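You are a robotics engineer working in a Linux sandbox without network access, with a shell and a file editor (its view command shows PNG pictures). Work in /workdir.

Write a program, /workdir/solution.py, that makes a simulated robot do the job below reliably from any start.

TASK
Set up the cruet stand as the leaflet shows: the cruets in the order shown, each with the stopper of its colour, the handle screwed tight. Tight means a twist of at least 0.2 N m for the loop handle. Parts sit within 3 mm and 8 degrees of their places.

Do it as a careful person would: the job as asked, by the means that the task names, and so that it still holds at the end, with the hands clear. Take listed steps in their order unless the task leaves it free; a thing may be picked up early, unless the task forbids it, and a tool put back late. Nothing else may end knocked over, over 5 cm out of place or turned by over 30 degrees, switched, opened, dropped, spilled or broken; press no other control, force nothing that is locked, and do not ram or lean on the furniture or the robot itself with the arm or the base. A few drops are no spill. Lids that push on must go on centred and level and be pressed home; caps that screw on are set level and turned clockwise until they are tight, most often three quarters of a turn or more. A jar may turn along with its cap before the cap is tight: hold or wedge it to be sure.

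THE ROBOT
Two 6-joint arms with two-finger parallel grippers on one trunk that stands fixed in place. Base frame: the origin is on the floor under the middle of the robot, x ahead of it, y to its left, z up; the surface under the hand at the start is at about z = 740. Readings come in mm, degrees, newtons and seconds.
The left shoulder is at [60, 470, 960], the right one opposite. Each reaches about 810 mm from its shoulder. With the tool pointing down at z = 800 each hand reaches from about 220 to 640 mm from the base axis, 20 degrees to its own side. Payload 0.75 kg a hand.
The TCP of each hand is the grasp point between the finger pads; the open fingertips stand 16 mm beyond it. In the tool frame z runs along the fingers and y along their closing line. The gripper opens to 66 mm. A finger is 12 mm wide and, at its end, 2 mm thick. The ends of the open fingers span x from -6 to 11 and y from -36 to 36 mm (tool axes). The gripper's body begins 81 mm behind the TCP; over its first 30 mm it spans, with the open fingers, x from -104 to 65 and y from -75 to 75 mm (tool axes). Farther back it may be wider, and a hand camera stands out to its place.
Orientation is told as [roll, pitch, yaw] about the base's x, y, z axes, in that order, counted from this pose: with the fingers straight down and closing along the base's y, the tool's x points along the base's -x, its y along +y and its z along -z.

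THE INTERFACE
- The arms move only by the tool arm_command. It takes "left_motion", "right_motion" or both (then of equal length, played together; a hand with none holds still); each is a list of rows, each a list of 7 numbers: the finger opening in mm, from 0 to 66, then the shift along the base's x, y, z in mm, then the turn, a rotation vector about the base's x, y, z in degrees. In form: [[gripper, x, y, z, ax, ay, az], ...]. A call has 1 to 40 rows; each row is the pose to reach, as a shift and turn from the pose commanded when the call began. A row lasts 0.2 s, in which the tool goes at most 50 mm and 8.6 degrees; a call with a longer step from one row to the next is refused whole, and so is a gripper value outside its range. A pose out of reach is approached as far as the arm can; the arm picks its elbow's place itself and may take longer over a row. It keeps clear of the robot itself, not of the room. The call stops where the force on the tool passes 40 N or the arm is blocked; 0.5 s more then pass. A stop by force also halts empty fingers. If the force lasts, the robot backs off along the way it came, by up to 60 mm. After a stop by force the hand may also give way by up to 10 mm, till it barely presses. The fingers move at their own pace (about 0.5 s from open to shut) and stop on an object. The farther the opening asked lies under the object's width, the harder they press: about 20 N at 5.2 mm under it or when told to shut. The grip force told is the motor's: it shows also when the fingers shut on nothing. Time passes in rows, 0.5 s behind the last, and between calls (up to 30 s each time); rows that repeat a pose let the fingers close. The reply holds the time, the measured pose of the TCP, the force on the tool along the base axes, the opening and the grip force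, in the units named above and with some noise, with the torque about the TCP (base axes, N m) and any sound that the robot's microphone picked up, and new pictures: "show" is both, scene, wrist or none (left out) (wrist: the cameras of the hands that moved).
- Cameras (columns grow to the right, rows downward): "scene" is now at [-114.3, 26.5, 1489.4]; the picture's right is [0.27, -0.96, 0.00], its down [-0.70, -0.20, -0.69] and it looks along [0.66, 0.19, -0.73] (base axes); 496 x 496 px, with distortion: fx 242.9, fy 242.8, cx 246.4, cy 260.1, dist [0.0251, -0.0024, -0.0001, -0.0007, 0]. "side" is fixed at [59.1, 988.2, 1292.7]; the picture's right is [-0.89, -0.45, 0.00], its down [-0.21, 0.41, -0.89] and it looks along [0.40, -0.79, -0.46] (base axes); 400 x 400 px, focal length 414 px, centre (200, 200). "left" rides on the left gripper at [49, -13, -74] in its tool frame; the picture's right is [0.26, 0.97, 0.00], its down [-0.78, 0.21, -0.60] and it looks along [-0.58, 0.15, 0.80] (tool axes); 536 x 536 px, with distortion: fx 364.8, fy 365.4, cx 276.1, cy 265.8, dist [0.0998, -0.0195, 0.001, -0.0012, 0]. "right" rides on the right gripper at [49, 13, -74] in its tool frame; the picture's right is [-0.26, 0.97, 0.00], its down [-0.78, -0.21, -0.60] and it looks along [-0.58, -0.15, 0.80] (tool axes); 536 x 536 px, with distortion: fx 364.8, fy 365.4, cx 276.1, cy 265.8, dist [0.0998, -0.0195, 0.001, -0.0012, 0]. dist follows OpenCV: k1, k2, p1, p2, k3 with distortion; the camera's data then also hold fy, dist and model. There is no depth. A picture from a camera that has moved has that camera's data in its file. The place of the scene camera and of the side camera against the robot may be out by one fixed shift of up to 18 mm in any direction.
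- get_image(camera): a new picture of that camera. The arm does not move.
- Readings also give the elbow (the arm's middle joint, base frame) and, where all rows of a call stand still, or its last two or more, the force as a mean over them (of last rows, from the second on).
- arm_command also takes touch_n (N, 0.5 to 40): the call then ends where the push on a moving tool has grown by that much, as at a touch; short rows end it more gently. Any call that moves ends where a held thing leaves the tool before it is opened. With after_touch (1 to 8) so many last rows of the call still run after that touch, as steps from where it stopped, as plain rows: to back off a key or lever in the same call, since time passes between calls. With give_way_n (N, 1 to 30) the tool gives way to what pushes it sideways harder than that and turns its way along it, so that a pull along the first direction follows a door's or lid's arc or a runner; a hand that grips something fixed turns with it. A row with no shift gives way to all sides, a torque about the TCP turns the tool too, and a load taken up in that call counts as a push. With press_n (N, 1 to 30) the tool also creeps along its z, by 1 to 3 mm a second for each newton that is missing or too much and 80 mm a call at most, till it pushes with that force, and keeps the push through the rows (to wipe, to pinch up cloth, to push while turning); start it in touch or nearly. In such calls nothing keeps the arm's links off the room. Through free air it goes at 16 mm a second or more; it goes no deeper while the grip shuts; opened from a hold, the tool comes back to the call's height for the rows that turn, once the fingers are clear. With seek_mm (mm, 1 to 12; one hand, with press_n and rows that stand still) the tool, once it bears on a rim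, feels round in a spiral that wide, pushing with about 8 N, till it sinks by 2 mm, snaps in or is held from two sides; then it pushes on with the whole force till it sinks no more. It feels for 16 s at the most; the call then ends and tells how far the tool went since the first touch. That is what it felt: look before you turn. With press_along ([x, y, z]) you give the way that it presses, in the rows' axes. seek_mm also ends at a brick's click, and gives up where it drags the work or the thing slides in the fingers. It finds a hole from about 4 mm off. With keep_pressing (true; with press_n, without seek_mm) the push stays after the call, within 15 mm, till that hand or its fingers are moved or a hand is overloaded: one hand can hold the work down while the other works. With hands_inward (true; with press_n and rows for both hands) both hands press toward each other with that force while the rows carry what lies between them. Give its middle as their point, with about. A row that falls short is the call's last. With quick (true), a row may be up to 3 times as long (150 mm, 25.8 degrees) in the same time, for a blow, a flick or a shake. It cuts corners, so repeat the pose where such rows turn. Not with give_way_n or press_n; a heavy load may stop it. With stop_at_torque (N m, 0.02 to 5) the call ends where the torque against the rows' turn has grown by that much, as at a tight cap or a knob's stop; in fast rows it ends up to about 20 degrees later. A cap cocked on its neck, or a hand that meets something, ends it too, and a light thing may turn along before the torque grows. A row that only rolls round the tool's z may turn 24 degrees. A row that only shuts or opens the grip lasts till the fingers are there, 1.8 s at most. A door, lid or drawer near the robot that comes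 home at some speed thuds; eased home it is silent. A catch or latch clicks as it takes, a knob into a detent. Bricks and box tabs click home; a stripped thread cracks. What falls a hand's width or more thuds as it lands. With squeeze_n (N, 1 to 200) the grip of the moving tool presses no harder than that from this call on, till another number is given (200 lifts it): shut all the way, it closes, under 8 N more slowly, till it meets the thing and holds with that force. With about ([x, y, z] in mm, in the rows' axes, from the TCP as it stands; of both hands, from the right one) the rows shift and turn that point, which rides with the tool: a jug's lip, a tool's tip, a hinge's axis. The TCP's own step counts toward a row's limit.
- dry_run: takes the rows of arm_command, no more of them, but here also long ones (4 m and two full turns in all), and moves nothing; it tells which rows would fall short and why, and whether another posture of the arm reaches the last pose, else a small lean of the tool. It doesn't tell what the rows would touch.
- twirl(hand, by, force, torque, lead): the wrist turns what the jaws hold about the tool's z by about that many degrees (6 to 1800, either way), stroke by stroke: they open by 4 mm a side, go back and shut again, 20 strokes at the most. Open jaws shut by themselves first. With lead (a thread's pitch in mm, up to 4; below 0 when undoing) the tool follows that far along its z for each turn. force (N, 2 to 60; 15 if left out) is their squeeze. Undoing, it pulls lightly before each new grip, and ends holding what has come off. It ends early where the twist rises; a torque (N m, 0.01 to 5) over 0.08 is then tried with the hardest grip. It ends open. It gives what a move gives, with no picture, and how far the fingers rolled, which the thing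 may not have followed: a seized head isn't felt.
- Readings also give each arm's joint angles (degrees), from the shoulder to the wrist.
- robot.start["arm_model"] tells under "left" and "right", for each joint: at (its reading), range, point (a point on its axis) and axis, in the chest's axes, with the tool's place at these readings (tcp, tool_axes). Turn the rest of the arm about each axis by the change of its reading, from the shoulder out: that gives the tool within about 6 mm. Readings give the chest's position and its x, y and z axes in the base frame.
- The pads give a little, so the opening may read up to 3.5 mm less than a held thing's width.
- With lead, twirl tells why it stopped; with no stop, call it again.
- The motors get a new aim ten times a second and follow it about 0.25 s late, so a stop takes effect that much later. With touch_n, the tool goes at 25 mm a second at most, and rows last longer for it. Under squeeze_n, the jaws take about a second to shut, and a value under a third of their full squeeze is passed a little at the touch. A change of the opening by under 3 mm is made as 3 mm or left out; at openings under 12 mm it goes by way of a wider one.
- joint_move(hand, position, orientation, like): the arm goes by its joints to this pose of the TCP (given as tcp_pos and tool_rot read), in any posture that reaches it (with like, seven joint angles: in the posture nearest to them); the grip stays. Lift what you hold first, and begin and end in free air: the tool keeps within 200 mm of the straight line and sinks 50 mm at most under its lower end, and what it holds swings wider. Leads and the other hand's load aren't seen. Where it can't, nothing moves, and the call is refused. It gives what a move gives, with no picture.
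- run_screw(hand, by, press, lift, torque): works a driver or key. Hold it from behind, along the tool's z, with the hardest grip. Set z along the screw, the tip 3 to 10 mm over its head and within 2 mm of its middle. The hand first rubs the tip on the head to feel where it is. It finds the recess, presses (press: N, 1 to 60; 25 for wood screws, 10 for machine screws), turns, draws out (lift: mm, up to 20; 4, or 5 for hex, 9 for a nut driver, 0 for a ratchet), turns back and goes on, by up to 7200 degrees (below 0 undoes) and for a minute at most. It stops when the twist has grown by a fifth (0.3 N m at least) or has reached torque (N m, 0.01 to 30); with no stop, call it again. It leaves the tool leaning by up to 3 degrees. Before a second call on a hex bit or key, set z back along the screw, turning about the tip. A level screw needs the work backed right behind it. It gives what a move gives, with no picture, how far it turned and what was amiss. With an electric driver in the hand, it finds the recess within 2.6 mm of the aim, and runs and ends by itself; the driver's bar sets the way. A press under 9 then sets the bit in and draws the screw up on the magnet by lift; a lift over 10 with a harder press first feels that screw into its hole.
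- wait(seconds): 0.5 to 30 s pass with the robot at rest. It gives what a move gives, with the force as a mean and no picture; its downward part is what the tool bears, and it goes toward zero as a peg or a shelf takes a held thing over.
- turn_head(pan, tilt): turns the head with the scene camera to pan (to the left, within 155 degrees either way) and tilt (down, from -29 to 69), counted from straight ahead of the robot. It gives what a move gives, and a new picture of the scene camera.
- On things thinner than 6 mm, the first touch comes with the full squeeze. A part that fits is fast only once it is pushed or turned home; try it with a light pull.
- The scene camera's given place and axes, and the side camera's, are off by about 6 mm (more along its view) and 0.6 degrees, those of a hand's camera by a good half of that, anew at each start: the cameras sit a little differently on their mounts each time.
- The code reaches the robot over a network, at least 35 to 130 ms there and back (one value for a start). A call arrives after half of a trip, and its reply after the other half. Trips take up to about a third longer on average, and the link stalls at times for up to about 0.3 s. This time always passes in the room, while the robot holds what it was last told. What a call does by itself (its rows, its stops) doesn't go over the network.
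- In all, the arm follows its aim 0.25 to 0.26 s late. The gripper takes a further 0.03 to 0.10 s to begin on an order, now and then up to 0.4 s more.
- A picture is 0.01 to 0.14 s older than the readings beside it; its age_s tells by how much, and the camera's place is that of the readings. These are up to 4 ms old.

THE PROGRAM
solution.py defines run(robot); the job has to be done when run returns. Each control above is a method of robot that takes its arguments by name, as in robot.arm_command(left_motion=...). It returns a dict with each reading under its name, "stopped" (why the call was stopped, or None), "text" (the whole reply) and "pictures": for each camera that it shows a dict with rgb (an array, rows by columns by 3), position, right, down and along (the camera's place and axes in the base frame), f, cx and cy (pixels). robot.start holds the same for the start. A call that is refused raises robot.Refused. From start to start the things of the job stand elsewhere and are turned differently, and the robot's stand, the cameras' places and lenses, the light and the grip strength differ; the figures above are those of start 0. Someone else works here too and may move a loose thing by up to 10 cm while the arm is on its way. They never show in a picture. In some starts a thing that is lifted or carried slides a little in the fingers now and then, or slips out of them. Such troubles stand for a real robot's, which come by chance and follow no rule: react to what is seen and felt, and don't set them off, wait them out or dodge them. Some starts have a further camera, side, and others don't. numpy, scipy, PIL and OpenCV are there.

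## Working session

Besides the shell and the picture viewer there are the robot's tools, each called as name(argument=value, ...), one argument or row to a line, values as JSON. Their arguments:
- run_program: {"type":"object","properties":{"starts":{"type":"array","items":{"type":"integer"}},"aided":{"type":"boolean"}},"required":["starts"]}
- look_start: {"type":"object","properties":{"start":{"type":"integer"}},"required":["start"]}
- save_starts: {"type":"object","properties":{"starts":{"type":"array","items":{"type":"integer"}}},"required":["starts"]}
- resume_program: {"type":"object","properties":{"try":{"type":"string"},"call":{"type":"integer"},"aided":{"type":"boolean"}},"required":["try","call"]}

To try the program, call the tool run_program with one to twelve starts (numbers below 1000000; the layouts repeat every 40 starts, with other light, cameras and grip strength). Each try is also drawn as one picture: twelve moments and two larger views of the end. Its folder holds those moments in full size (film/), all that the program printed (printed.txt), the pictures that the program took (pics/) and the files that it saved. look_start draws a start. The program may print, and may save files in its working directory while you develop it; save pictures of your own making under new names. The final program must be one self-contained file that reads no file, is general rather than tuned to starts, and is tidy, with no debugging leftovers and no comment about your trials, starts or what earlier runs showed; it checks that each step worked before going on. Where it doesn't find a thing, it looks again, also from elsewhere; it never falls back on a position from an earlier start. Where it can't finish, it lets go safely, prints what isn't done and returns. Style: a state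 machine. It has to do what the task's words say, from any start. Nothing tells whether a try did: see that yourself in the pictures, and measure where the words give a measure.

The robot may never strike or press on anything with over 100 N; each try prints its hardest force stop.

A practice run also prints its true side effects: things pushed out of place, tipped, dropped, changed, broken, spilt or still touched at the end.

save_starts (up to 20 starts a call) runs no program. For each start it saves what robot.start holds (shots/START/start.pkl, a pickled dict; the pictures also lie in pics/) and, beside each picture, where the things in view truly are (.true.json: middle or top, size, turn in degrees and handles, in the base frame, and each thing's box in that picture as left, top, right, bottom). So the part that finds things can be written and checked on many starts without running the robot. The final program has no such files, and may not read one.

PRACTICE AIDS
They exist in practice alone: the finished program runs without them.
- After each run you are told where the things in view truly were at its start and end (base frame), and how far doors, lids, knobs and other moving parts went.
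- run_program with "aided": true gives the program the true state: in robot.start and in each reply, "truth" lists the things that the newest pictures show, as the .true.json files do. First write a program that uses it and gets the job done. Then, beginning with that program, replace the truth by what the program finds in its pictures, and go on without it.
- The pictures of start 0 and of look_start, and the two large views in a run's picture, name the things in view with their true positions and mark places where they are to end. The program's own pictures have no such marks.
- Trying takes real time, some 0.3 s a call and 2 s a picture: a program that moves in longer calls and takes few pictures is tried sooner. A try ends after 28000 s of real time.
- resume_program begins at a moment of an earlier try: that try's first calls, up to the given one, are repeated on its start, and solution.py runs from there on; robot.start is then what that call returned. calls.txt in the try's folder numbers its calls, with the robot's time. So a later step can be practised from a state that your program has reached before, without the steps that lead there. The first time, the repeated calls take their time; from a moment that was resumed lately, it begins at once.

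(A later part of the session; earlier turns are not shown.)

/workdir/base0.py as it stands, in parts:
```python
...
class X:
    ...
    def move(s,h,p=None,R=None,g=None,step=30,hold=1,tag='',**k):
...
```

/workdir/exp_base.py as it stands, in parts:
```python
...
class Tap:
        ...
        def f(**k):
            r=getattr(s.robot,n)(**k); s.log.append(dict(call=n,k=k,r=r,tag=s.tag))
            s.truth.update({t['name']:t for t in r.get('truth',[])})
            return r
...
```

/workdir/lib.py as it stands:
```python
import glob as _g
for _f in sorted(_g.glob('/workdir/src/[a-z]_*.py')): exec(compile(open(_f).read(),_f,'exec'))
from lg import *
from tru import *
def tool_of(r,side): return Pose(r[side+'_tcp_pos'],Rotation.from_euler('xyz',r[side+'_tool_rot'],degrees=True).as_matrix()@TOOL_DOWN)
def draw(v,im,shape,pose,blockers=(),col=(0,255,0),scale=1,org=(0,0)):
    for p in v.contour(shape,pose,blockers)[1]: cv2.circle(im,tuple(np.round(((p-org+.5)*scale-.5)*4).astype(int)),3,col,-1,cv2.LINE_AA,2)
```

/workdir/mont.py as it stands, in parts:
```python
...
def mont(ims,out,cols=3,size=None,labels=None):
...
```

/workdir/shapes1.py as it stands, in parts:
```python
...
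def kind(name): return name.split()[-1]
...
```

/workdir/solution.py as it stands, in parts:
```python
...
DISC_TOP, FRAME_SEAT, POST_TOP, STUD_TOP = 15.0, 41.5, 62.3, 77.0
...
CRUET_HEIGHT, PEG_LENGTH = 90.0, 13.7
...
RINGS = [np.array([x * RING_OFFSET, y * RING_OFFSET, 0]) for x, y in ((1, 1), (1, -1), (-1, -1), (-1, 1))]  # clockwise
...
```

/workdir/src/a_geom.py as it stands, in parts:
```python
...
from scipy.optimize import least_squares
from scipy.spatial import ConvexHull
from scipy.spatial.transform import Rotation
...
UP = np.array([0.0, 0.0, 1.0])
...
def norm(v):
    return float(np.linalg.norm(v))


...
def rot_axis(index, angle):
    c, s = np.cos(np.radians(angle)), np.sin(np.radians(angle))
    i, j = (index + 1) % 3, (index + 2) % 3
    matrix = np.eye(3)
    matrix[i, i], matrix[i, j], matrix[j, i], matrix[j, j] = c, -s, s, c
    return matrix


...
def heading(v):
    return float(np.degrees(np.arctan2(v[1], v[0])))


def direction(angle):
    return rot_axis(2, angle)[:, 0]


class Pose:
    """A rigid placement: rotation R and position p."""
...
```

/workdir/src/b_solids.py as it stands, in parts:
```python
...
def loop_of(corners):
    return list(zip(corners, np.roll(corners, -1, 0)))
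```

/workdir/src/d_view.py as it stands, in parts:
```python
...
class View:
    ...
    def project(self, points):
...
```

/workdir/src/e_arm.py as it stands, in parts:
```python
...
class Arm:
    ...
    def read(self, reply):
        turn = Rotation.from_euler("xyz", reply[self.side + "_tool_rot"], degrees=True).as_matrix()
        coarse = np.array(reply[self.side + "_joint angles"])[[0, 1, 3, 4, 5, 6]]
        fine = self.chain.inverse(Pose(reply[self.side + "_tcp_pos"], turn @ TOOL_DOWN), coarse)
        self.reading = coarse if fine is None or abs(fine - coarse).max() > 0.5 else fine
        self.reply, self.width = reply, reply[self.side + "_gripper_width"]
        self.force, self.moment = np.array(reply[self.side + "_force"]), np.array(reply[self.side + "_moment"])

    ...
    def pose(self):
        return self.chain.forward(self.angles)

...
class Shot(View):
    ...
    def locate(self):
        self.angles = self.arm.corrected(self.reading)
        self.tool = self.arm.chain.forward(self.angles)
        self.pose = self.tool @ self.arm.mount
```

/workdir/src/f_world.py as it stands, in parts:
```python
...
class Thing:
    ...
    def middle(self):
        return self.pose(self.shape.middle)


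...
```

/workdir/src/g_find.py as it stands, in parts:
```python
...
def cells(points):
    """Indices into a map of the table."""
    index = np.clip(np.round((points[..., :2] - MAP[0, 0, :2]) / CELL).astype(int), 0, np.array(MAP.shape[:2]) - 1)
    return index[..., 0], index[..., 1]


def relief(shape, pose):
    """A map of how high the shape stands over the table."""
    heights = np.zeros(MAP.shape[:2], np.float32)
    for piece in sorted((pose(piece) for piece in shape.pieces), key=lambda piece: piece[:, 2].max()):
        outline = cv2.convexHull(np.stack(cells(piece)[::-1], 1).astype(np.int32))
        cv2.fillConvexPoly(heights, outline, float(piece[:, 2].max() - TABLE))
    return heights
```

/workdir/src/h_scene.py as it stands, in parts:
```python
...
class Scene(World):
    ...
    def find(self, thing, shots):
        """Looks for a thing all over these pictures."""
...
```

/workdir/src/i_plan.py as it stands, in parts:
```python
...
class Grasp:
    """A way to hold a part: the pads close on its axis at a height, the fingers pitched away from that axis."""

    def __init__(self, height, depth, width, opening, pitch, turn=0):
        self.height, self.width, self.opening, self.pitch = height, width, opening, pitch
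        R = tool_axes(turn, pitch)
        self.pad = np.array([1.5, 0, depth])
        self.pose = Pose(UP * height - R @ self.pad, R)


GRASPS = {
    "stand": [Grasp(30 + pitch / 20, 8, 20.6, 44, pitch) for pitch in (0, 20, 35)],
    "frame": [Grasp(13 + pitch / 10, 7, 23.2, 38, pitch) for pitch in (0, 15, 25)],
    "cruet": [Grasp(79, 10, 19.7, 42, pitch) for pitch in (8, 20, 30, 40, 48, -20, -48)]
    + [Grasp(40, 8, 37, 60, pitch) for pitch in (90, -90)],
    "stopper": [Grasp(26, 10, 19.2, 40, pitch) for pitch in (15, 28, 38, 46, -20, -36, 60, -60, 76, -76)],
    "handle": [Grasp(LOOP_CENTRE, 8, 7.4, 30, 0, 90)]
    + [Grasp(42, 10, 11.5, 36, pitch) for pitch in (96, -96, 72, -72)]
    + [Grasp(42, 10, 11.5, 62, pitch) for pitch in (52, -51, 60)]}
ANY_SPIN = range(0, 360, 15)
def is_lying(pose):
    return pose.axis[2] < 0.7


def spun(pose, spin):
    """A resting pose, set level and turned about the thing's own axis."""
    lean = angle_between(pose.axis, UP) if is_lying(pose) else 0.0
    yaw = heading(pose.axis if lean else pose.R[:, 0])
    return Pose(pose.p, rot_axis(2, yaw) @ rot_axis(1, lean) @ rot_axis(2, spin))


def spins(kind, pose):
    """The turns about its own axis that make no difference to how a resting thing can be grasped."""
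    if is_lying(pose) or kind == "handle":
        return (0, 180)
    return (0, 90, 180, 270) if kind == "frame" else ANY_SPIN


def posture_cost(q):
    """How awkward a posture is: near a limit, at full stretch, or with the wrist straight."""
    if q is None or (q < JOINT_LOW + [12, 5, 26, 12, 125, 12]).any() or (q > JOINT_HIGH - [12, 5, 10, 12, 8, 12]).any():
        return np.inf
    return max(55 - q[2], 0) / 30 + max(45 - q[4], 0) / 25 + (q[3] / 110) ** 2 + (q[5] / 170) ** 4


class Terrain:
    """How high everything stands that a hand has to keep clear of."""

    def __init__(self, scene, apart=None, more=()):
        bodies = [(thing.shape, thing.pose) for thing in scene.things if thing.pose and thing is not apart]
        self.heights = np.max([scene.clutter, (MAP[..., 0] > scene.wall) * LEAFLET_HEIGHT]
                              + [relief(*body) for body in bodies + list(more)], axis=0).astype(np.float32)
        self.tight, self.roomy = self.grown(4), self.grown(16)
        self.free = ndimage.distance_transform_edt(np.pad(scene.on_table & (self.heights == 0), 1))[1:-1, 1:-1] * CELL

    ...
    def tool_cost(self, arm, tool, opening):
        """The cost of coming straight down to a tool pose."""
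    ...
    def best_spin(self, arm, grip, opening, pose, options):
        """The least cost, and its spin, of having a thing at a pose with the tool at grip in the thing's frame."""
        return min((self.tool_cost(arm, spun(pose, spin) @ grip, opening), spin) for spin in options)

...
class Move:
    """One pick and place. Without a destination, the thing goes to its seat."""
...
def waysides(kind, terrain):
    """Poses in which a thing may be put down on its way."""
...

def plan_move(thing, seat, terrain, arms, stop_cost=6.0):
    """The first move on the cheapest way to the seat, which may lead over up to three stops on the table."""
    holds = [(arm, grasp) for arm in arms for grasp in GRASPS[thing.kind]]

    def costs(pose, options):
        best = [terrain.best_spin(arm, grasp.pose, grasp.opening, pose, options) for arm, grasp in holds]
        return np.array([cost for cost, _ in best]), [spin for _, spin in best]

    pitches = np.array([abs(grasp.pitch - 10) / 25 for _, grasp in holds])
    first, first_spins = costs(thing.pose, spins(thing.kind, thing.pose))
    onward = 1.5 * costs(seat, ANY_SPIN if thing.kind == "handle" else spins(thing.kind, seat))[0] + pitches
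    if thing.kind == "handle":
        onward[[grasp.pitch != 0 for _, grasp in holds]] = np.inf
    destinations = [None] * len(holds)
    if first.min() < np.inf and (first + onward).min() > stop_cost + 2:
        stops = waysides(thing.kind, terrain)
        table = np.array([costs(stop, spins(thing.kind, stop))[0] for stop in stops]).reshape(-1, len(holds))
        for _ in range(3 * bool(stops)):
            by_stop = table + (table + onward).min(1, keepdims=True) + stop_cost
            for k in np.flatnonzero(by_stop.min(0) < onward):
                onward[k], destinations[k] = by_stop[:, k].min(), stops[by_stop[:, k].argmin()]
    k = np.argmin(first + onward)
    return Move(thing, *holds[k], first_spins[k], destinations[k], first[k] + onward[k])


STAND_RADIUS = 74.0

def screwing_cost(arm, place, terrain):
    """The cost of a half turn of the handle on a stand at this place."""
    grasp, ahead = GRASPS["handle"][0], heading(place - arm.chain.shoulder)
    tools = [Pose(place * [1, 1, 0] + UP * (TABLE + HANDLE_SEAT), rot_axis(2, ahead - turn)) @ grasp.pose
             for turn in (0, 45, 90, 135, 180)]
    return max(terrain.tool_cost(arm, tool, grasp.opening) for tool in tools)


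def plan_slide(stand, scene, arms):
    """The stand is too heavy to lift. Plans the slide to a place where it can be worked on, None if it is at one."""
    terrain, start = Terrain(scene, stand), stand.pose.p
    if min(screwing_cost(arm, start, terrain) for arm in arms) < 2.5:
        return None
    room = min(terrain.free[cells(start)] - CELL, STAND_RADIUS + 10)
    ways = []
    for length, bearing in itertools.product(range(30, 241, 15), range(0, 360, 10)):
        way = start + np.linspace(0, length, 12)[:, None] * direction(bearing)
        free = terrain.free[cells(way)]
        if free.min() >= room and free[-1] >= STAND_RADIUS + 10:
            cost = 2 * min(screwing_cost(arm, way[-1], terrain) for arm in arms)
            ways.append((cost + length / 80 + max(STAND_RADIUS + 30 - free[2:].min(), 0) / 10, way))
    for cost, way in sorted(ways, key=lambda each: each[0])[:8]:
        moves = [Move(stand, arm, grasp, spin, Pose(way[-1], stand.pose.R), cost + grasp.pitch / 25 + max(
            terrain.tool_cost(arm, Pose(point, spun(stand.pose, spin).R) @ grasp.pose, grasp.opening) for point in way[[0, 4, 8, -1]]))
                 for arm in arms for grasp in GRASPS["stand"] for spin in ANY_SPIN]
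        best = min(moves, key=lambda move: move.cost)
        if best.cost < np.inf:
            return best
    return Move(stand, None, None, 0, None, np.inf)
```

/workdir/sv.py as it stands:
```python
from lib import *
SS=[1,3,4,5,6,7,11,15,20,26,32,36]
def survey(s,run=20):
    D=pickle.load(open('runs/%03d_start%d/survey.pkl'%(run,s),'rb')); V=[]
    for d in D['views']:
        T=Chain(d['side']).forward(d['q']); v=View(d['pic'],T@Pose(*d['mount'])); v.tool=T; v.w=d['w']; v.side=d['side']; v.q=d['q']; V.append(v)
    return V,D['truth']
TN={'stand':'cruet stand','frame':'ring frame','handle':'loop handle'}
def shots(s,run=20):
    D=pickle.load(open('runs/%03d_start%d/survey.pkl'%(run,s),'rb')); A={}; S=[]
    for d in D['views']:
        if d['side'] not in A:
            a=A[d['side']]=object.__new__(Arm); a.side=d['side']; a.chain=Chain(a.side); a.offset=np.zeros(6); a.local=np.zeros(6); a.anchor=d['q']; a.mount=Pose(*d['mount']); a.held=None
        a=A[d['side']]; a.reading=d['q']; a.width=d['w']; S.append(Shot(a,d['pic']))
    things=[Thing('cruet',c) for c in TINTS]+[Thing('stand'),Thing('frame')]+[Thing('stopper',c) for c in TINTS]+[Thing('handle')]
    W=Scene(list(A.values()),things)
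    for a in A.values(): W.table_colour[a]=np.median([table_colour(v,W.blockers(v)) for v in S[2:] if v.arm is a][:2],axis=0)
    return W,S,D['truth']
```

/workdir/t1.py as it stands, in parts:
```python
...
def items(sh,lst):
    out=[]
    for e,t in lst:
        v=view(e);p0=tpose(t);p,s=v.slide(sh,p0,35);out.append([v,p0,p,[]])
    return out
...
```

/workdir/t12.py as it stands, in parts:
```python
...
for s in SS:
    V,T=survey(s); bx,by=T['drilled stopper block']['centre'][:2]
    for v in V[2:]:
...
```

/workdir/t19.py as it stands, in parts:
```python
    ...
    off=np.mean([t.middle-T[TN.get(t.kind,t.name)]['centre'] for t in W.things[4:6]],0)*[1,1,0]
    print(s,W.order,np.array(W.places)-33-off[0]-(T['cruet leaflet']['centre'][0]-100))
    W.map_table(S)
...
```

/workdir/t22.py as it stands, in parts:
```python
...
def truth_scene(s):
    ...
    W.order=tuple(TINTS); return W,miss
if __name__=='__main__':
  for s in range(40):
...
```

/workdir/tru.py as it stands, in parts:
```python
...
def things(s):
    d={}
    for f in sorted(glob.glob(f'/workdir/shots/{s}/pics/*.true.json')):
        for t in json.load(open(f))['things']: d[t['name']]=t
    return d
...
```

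```bash
cd /workdir && python3 - <<'E'
p='/workdir/src/i_plan.py'; s=open(p).read()
a=s.index('def plan_move'); b=s.index('STAND_RADIUS = 74')
s=s[:a]+'''def plan_move(thing, seat, terrain, arms, aside=None, stop_cost=6.0):
    """The first move on the cheapest way to the seat, which may lead over a few stops on the table.

    With aside, a terrain, the thing is only to be put out of the way, at a stop that is free there."""
    holds = [(arm, grasp) for arm in arms for grasp in GRASPS[thing.kind]]

    def costs(ground, pose, options):
        best = [ground.best_spin(arm, grasp.pose, grasp.opening, pose, options) for arm, grasp in holds]
        return np.array([cost for cost, _ in best]), [spin for _, spin in best]

    first, first_spins = costs(terrain, thing.pose, spins(thing.kind, thing.pose))
    onward = 1.5 * costs(aside or terrain, seat, seat_spins(thing.kind))[0] + [grasp.seating_cost for _, grasp in holds]
    destinations = [None] * len(holds)
    if first.min() < np.inf and (aside or (first + onward).min() > stop_cost + 2):
        stops = waysides(thing.kind, aside or terrain)
        table = np.reshape([costs(aside or terrain, stop, spins(thing.kind, stop))[0] for stop in stops], (-1, len(holds)))
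        for leg in range(3 if stops else 0):
            by_stop = table + (table + onward).min(1, keepdims=True) + stop_cost
            for k in np.flatnonzero((by_stop.min(0) < onward) | bool(aside and leg == 2)):
                onward[k], destinations[k] = by_stop[:, k].min(), stops[by_stop[:, k].argmin()]
    k = np.argmin(first + onward)
    if (first + onward)[k] < np.inf and not (aside and destinations[k] is None):
        return Move(thing, *holds[k], first_spins[k], destinations[k], first[k] + onward[k])
    return None


'''+s[b:]
s=s.replace('''def posture_cost''','''def seat_spins(kind):
    return (0, 90, 180, 270) if kind == "frame" else ANY_SPIN


def posture_cost''')
s=s.replace('''    def __init__(self, height, depth, width, opening, pitch, turn=0):
        self.height, self.width, self.opening, self.pitch = height, width, opening, pitch
''','''    def __init__(self, height, depth, width, opening, pitch, turn=0, seats=True):
        self.height, self.width, self.opening, self.pitch = height, width, opening, pitch
        self.seating_cost = abs(pitch - 10) / 25 if seats else np.inf
''')
s=s.replace('''Grasp(42, 10, 11.5, 36, pitch) for''','''Grasp(42, 10, 11.5, 36, pitch, seats=False) for''').replace('''Grasp(42, 10, 11.5, 62, pitch) for''','''Grasp(42, 10, 11.5, 62, pitch, seats=False) for''')
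s=s.replace('''    def __init__(self, scene, apart=None, more=()):
        bodies = [(thing.shape, thing.pose) for thing in scene.things if thing.pose and thing is not apart]''','''    def __init__(self, scene, apart=(), more=()):
        bodies = [(thing.shape, thing.pose) for thing in scene.things if thing.pose and thing not in apart]''')
a=s.index('def plan_slide')
s=s[:a]+'''def slide_ways(stand, scene, arms):
    """Straight ways for the stand to places where it can be worked on, the best first, with what lies in each."""
    fixed, start, ways = Terrain(scene, scene.things), stand.pose.p, []
    others = [(thing, MAP[relief(thing.shape, thing.pose) > 0, :2]) for thing in scene.things if thing.pose and thing is not stand]
    for length, bearing in itertools.product(range(30, 241, 15), range(0, 360, 10)):
        way = start + np.linspace(0, length, 12)[:, None] * direction(bearing)
        room = fixed.free[cells(way)]
        if room.min() < min(room[0] - CELL, STAND_RADIUS + 10) or room[-1] < STAND_RADIUS + 10:
            continue
        cost = 2 * min(screwing_cost(arm, way[-1], fixed) for arm in arms) + length / 80
        if cost < np.inf:
            gaps = {thing: cdist(way[2:, :2], footprint).min() - STAND_RADIUS for thing, footprint in others}
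            blocking = [thing for thing, gap in gaps.items() if gap < 10]
            near = min([gap for gap in gaps.values() if gap >= 10] + [room[2:].min() - STAND_RADIUS, 30])
            ways.append((cost + 6 * len(blocking) + (30 - near) / 10, way, blocking))
    return sorted(ways, key=lambda each: each[0])


def plan_slide(stand, way, terrain, arms):
    """The stand is too heavy to lift: the best hold for sliding it along a way."""
    def cost(arm, grasp, spin):
        tools = [Pose(point, spun(stand.pose, spin).R) @ grasp.pose for point in way[[0, 4, 8, -1]]]
        return grasp.pitch / 25 + max(terrain.tool_cost(arm, tool, grasp.opening) for tool in tools)

    moves = [Move(stand, *hold, Pose(way[-1], stand.pose.R), cost(*hold))
             for hold in itertools.product(arms, GRASPS["stand"], ANY_SPIN)]
    return min((move for move in moves if move.cost < np.inf), key=lambda move: move.cost, default=None)
'''
open(p,'w').write(s)
E
sed -i 's/^from scipy.spatial import ConvexHull/from scipy.spatial import ConvexHull\nfrom scipy.spatial.distance import cdist/; /^from scipy.optimize/d' src/a_geom.py
cat > t23.py <<'E'
from t22 import *
def seat_of(W,t,base):
    by={x.name:x for x in W.things}; fr=base@Pose([0,0,FRAME_SEAT])
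    if t.kind=='frame': return fr
    if t.kind=='handle': return base@Pose([0,0,HANDLE_SEAT])
    first=np.argmax([(base.R@r)[:2].sum() for r in RINGS]); r=RINGS[(first+W.order.index(t.colour))%4]
    return base@Pose(r+UP*(DISC_TOP+(CRUET_HEIGHT-PEG_LENGTH)*(t.kind=='stopper')))
def nm(m): return '%s%s:%s%d%s(%.0f)'%((m.thing.colour or '')[:1],m.thing.kind[:2],m.arm.side[0].upper(),m.grasp.pitch,'' if m.destination is None else '~' if is_lying(m.destination) else '^',m.cost)
def sim(s):
    W,_=truth_scene(s); st=W.things[4]; t0=time.time(); o=[]; A=W.arms
    while min(screwing_cost(a,st.pose.p,Terrain(W,W.things)) for a in A)>2.5:
        for c,way,bl in slide_ways(st,W,A)[:8]:
            m=plan_slide(st,way,Terrain(W,[st]+bl),A)
            if m and bl:
                t=bl[0]; m=plan_move(t,seat_of(W,t,m.destination),Terrain(W,[t]),A,Terrain(W,[t],[(st.shape,Pose(p)) for p in way]))
            if m: break
        else: return s,o,'NO SLIDE'
        m.thing.pose=m.destination; o.append(nm(m))
    for kind in('frame','cruet','stopper','handle'):
        for n in range(20):
            todo=[t for t in W.things if t.kind==kind and not t.seated]
            if not todo: break
            for t in sorted(todo,key=lambda t:norm(t.middle-st.pose.p)):
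                m=plan_move(t,seat_of(W,t,st.pose),Terrain(W,[t]),A)
                if m: break
                o.append('?'+t.name)
            else: return s,' '.join(o),'STUCK'
            o.append(nm(m)); t.pose=m.destination or seat_of(W,t,st.pose); t.seated=m.destination is None
    return s,' '.join(o),'%.0fs'%(time.time()-t0)
if __name__=='__main__':
    from multiprocessing import Pool
    for r in Pool(2).imap(sim,eval(sys.argv[1])): print(*r)
E
OMP_NUM_THREADS=1 python3 t23.py "range(40)"
```

```text
0 fr:L0(3) bcr:L8(0) ycr:L30(3) pcr:L30(2) gcr:R8^(7) gcr:L20(1) pst:L15(3) yst:L15(2) bst:L-20(4) gst:L28(5) ha:L72^(9) ha:L0(2) 2s
1 st:L0^(1) fr:L0(3) bcr:L30(1) pcr:L40(3) gcr:R40^(7) gcr:L8(0) ycr:R20^(7) ycr:L20(0) pst:L15(2) gst:L15(2) ?blue stopper yst:R15^(8) yst:L15(2) ?blue stopper STUCK
2 fr:L0(3) gcr:L8(0) ycr:L30(2) pcr:R30^(7) pcr:L8(0) bcr:R30^(7) bcr:L8(0) yst:L-20(3) pst:L15(2) gst:L15(2) bst:R38^(9) bst:L15(2) ?handle STUCK
3 st:L20^(1) fr:L15(3) gcr:R30(2) pcr:R30(3) bcr:R40(3) ycr:R30(1) pst:R28(3) gst:R15(2) bst:R38(6) yst:R28(4) ha:L52^(8) ha:L0(1) 1s
4 st:L0^(0) fr:L0(3) bcr:L8(0) gcr:L8(0) pcr:L40(3) ycr:R40(5) gst:R28(3) yst:L28(4) pst:R-76(8) bst:R-20^(8) bst:L15(2) ha:L52^(8) ha:L0(1) 3s
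5 pcr:R8^(6) st:R20^(1) ?frame STUCK
6 fr:L0(3) bcr:L8(0) gcr:L20(1) ycr:L30(1) pcr:R40(3) yst:L15(2) ?blue stopper pst:L15(2) ?blue stopper gst:R28(3) ?blue stopper STUCK
7 st:L0^(0) fr:L15(3) pcr:L8(0) ycr:R40^(8) ycr:L8(0) gcr:L48(4) bcr:R20^(6) bcr:L8(0) yst:L15(2) bst:L15(3) pst:L28(4) gst:R-20^(8) gst:L15(2) ?handle STUCK
8 fr:L0(3) gcr:L8(0) pcr:L30(1) ycr:L8(0) bcr:L40(4) yst:L15(2) pst:L28(3) gst:L38(5) bst:R15^(8) bst:L15(2) ha:L96~(15) ha:L72^(8) ha:L0(1) 2s
9 ha:L72^(9) st:L20^(1) fr:L15(2) pcr:L8(0) ycr:R40(3) bcr:R30^(6) bcr:L8(0) gcr:R30(1) yst:L15(2) gst:R28(4) pst:R46(7) bst:R-20^(8) bst:L15(2) ha:L0(2) 3s
10 st:L0^(1) fr:L0(3) pcr:L8(0) gcr:L20(1) bcr:L40(3) ycr:R48(3) gst:R28(3) pst:R46(7) bst:R28^(8) bst:L15(2) yst:R38(4) ha:L52^(10) ha:L0(1) 2s
11 fr:L0(2) pcr:L40(3) bcr:L40(3) gcr:R30(1) ycr:R40(2) pst:L15(4) bst:L15(2) yst:R38(5) gst:R28(3) ha:L60^(9) ha:L0(1) 1s
12 fr:L0(3) ycr:L20(0) bcr:L40(3) gcr:R40^(7) gcr:L8(0) pcr:R-48^(7) pcr:L8(0) pst:L15(2) gst:L15(2) yst:L15(2) bst:R15^(8) bst:L15(2) ha:L52^(8) ha:L0(1) 3s
13 st:L20^(1) fr:L0(3) gcr:R30(1) pcr:R40(4) bcr:R40(3) ycr:R20(1) gst:L15(3) pst:L15(2) bst:L15(2) yst:R28(3) ha:L52^(9) ha:L0(1) 1s
14 fr:L15(3) pcr:L8(0) gcr:R40(3) bcr:R40^(7) bcr:L8(0) ycr:R20^(6) ycr:L8(0) yst:L15(3) ?blue stopper gst:R38(5) ?blue stopper pst:R38(5) ?blue stopper STUCK
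15 ha:L-96~(14) st:L20^(1) fr:L15(2) gcr:L8(0) pcr:L8(0) ycr:R40(2) bcr:R48(7) yst:L15(2) ?pink stopper gst:R28(3) ?pink stopper bst:R46(8) ?pink stopper STUCK
16 st:L20^(1) fr:L0(3) gcr:L20(1) pcr:R40(3) bcr:R20^(7) bcr:L20(1) ycr:R48(6) gst:L15(3) bst:L38(6) pst:L15(2) yst:R46(6) ha:L52^(8) ha:L0(1) 2s
17 fr:L15^(9) st:L20^(1) fr:L15(3) gcr:L20(0) bcr:R30^(7) bcr:L8(0) ycr:R8^(6) ycr:L20(0) pcr:R48(4) bst:L15(2) pst:L15(2) gst:R38(4) yst:R15^(8) yst:L15(2) ha:L52^(10) ha:L0(1) 3s
18 st:L20^(1) fr:L0(3) gcr:R20(1) bcr:R40(3) pcr:R40(3) ycr:R30(2) gst:L15(2) yst:R28(3) bst:R46(6) pst:R38(5) ha:L52^(9) ha:L0(1) 1s
19 st:L0^(0) fr:L0(3) ycr:L20(1) gcr:L20(1) bcr:L20(1) pcr:L40(3) pst:L15(3) bst:L15(2) gst:R-36^(9) gst:L15(2) yst:R15^(9) yst:L15(2) ha:L72^(9) ha:L0(1) 3s
20 fr:L0(3) gcr:R20(1) ycr:R40(3) bcr:R40(5) pcr:R40(2) bst:L15(2) yst:R38(5) pst:R28(4) gst:R28(3) ha:R-96~(16) ha:R52^(9) ha:L0(1) 1s
21 st:L0^(0) fr:L15(2) bcr:L30(2) gcr:R30(1) ycr:R48(3) pcr:R40(4) bst:L15(2) pst:L15(2) yst:R38(4) ?green stopper STUCK
22 fr:L0(2) pcr:L30(2) bcr:R48(4) gcr:R20(1) ycr:R30(2) bst:L15(3) gst:L15(2) yst:L15(2) pst:R38(4) ha:L-96~(17) ha:L60^(8) ha:L0(1) 1s
23 fr:L0(2) bcr:L8(1) gcr:L8(0) ycr:R20(1) pcr:R20(1) pst:R28(3) yst:L28(3) bst:L28(3) gst:R15(2) ha:L96~(15) ha:L52^(8) ha:L0(1) 1s
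24 fr:L0(2) pcr:L30(2) gcr:R30(2) bcr:R48(6) ycr:R40(2) pst:L15(3) yst:L38(4) gst:R28(3) bst:R46(7) ha:L-96~(16) ha:L60^(8) ha:L0(1) 1s
25 st:L0^(1) fr:L15(3) bcr:L8(0) gcr:R20(1) ycr:L30(1) pcr:R30(3) pst:R38(5) bst:R46(6) yst:R28(4) gst:R28(3) ha:L52^(10) ha:L0(1) 1s
26 st:L20^(1) fr:L0(3) gcr:R30(1) pcr:R40(4) bcr:R48(5) ycr:R30(1) gst:L28(4) bst:R46(6) yst:R28(4) pst:R46(6) ha:R-96~(15) ha:L72^(8) ha:L0(1) 1s
27 ha:L72^(9) st:L20^(2) fr:L0(3) gcr:L8(0) pcr:L20(1) ycr:R48(6) bcr:R8^(6) bcr:L8(0) pst:L-36(4) yst:R46(6) bst:R-20^(8) bst:L15(2) gst:R38(4) ha:L0(1) 3s
28 fr:L0(3) gcr:L8(0) ycr:L40(2) bcr:R20^(6) bcr:L8(0) pcr:L48(4) bst:L15(2) pst:R15^(8) pst:L15(2) gst:R38(5) yst:R-20^(8) yst:L15(2) ha:L52^(9) ha:L0(2) 3s
29 fr:L0(3) ycr:L8(0) pcr:L8(0) gcr:L20(1) bcr:L30(2) pst:L15(3) gst:L15(2) bst:R28^(8) bst:L15(2) yst:R-36^(9) yst:L15(2) ha:L52^(11) ha:L0(1) 2s
30 fr:L15(2) pcr:L30(1) bcr:L8(0) ycr:R40(3) gcr:R30(1) bst:L15(2) ?yellow stopper pst:L15(2) ?yellow stopper gst:R28(3) ?yellow stopper STUCK
31 st:L0^(0) fr:L0(3) gcr:L20(1) bcr:L30(2) ycr:L48(5) pcr:R-48^(7) pcr:L8(0) gst:L15(3) yst:L15(2) bst:R46^(9) bst:L15(2) pst:R15^(9) pst:L15(2) ha:L52^(12) ha:L0(1) 3s
32 st:L0^(1) fr:L25(4) gcr:L20(1) pcr:R40(4) bcr:R30^(6) bcr:L8(0) ycr:R48(4) bst:L15(2) ?pink stopper yst:R38(6) ?pink stopper gst:R28(3) ?pink stopper STUCK
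33 st:L20^(1) fr:L0(3) gcr:R30(1) bcr:L20(1) ycr:R40(4) pcr:R48(6) gst:L15(2) bst:L15(3) yst:R46(5) pst:R46(6) ha:L96~(15) ha:L72^(8) ha:L0(1) 1s
34 fr:L0(3) pcr:L40(2) ycr:L8(0) bcr:L8(0) gcr:R40^(7) gcr:L20(1) bst:L15(2) gst:L15(3) pst:L15(2) yst:L28(4) ha:L-96~(15) ha:L60^(8) ha:L0(1) 2s
35 fr:L0(2) ycr:L40(2) pcr:R40(3) gcr:L20(1) bcr:R20^(9) bcr:L40(3) yst:R38(5) gst:L15(2) pst:L28(4) bst:L46(6) ha:L52^(9) ha:L0(1) 2s
36 fr:L0(3) pcr:L20(1) gcr:R30(1) bcr:L48(4) ycr:L30(1) pst:R38(5) gst:R28(4) bst:R15^(8) bst:L15(2) yst:R38(5) ha:L-96~(15) ha:L52^(8) ha:L0(1) 2s
37 st:L0^(0) fr:L0(3) gcr:R30(2) bcr:L48(4) pcr:R48(6) ycr:R48(5) bst:L15(2) yst:L15(2) pst:R46(6) gst:R38(4) ha:L52^(9) ha:L0(1) 1s
38 st:L20^(1) fr:L0(3) gcr:L8(0) pcr:R30^(6) pcr:L8(0) ycr:R48(6) bcr:R8^(6) bcr:L8(0) bst:L15(2) yst:R60(9) pst:R60(8) gst:R38(5) ha:L52^(10) ha:L0(2) 3s
39 fr:L0(3) gcr:L20(1) bcr:L20(1) ycr:L20(1) pcr:R30(1) pst:L15(2) bst:L38(5) yst:R28(3) gst:R15(3) ha:L-96~(17) ha:L52^(8) ha:L0(1) 1s
```

```bash
cd /workdir && cat > t24.py <<'E'
import t23
from t23 import *
ims=[]; keep={}
def ts(s,f=t23.truth_scene):
    keep['W']=f(s); return keep['W']
t23.truth_scene=ts
for s in eval(sys.argv[1]):
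    r=sim(s); W=keep['W'][0]; H=Terrain(W).heights
    im=cv2.applyColorMap(np.uint8(np.clip(H*1.9,0,255)),cv2.COLORMAP_TURBO); im[~W.on_table&(H==0)]=0
    im=cv2.resize(im[:135,20:290][::-1,::-1],None,fx=2,fy=2,interpolation=0); ims.append(im)
    print(s,W.wall,[(t.name,t.middle[:2].round(),is_lying(t.pose) and round(heading(t.pose.axis))) for t in W.things if not t.seated and t.kind in('stopper','handle','frame') and (t.name in r[1] or '?'+t.kind in r[1])])
mont(ims,'v/a.png',3,None,eval(sys.argv[1]))
E
python3 t24.py "[1,2,5,6,7,14,15,21,30,32]"
```

```text
1 704.0 [('blue stopper', array([ 554., -150.]), 179)]
2 624 [('handle', array([337.,  66.]), 13)]
5 626.0 [('frame', array([532., 121.]), np.False_)]
6 626.0 [('blue stopper', array([349., -25.]), -88)]
7 650.0 [('handle', array([604.,  34.]), -79)]
14 624.0 [('blue stopper', array([586., 139.]), np.False_)]
15 624.0 [('pink stopper', array([582.,  74.]), np.False_)]
21 674.0 [('green stopper', array([ 389., -286.]), np.False_)]
30 626.0 [('yellow stopper', array([588., 138.]), np.False_)]
32 661.0 [('pink stopper', array([361., -20.]), 59)]
```

View /workdir/v/a.png

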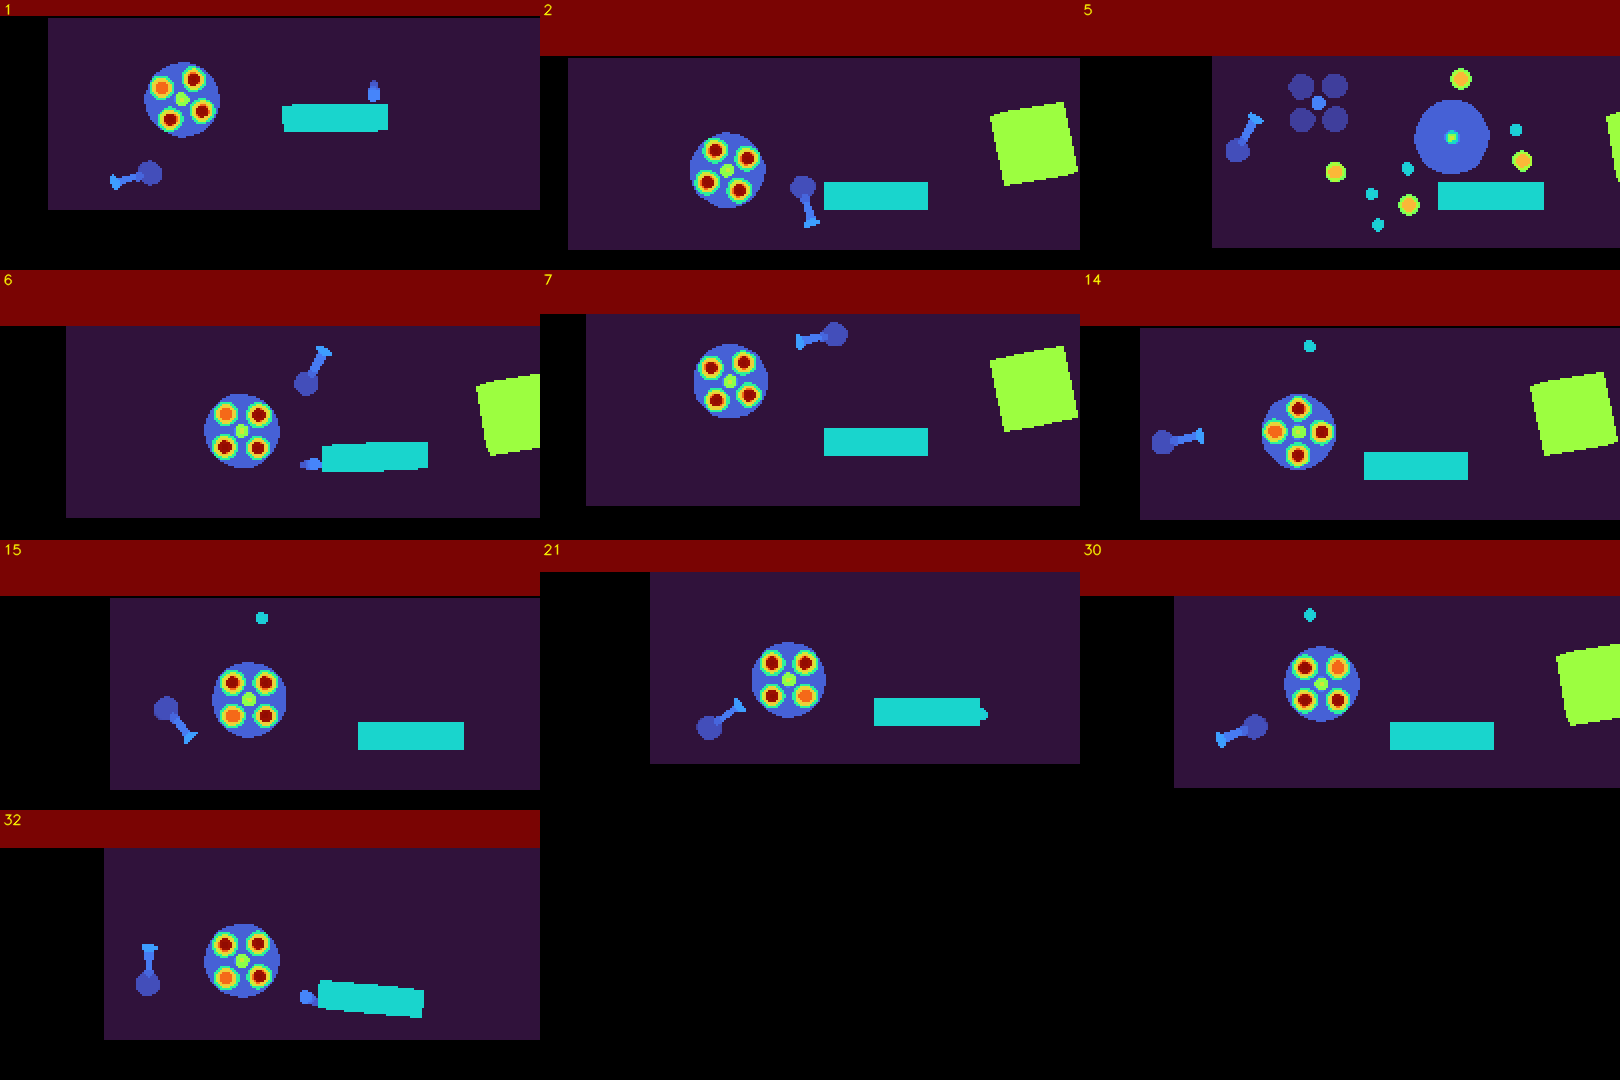

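```bash
cd /workdir && python3 - <<'E'
from sv import *
ims=[]
for s,ids in((7,[3,4,7]),(6,[3,7,6])):
    W,S,T=shots(s)
    for t in W.things[:6]: W.find(t,S)
    off=np.mean([t.middle-T[TN.get(t.kind,t.name)]['centre'] for t in W.things[4:6]],0)*[1,1,0]
    cx,cy=T['cruet leaflet']['centre'][:2]; f=cx-97; b=T['drilled stopper block']; print(T['cruet leaflet'],T.get('candelabra leaflet'),b)
    B=Pose([*b['centre'][:2],740],rot_axis(2,b['yaw']))
    L=[[(f,cy-210,740),(f,cy+210,740),(f+153,cy+210,1005),(f+153,cy-210,1005)],[(f,cy-218,740),(f,cy-638,740),(f+42,cy-638,1005),(f+42,cy-218,1005)],B(np.array([(100,22.5,24),(-100,22.5,24),(-100,-22.5,24),(100,-22.5,24)]))]
    for i in ids:
        v=S[i]; v.locate(); im=gam(v.rgb[...,::-1].copy(),.7)
        for l in L:
            for a,c in loop_of(np.array(l,float)):
                for p in v.project(np.linspace(a,c,40)+off): cv2.circle(im,tuple(np.round(p).astype(int)),1,(0,255,0),-1)
        ims.append(im)
mont(ims,'v/a.jpg',3)
E
```

```text
{'name': 'cruet leaflet', 'centre': [774.0, 379.0, 873.0], 'size': [420.0, 193.0, 265.0], 'yaw': -90.0, 'tilt': 0, 'foot_top_z': [740.0, 1005.0]} {'name': 'candelabra leaflet', 'centre': [776.0, -49.0, 873.0], 'size': [420.0, 193.0, 265.0], 'yaw': 90.0, 'tilt': 0, 'foot_top_z': [740.0, 1005.0]} {'name': 'drilled stopper block', 'centre': [395.0, -75.0, 752.0], 'size': [200.0, 45.0, 24.0], 'yaw': -90.0, 'tilt': 0, 'foot_top_z': [740.0, 764.0]}
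{'name': 'cruet leaflet', 'centre': [719.0, 335.0, 873.0], 'size': [420.0, 193.0, 265.0], 'yaw': -90.0, 'tilt': 0, 'foot_top_z': [740.0, 1005.0]} {'name': 'candelabra leaflet', 'centre': [726.0, -99.0, 873.0], 'size': [420.0, 193.0, 265.0], 'yaw': 90.0, 'tilt': 0, 'foot_top_z': [740.0, 1005.0]} {'name': 'drilled stopper block', 'centre': [364.0, -152.0, 752.0], 'size': [200.0, 45.0, 24.0], 'yaw': -88.0, 'tilt': 0, 'foot_top_z': [740.0, 764.0]}
```

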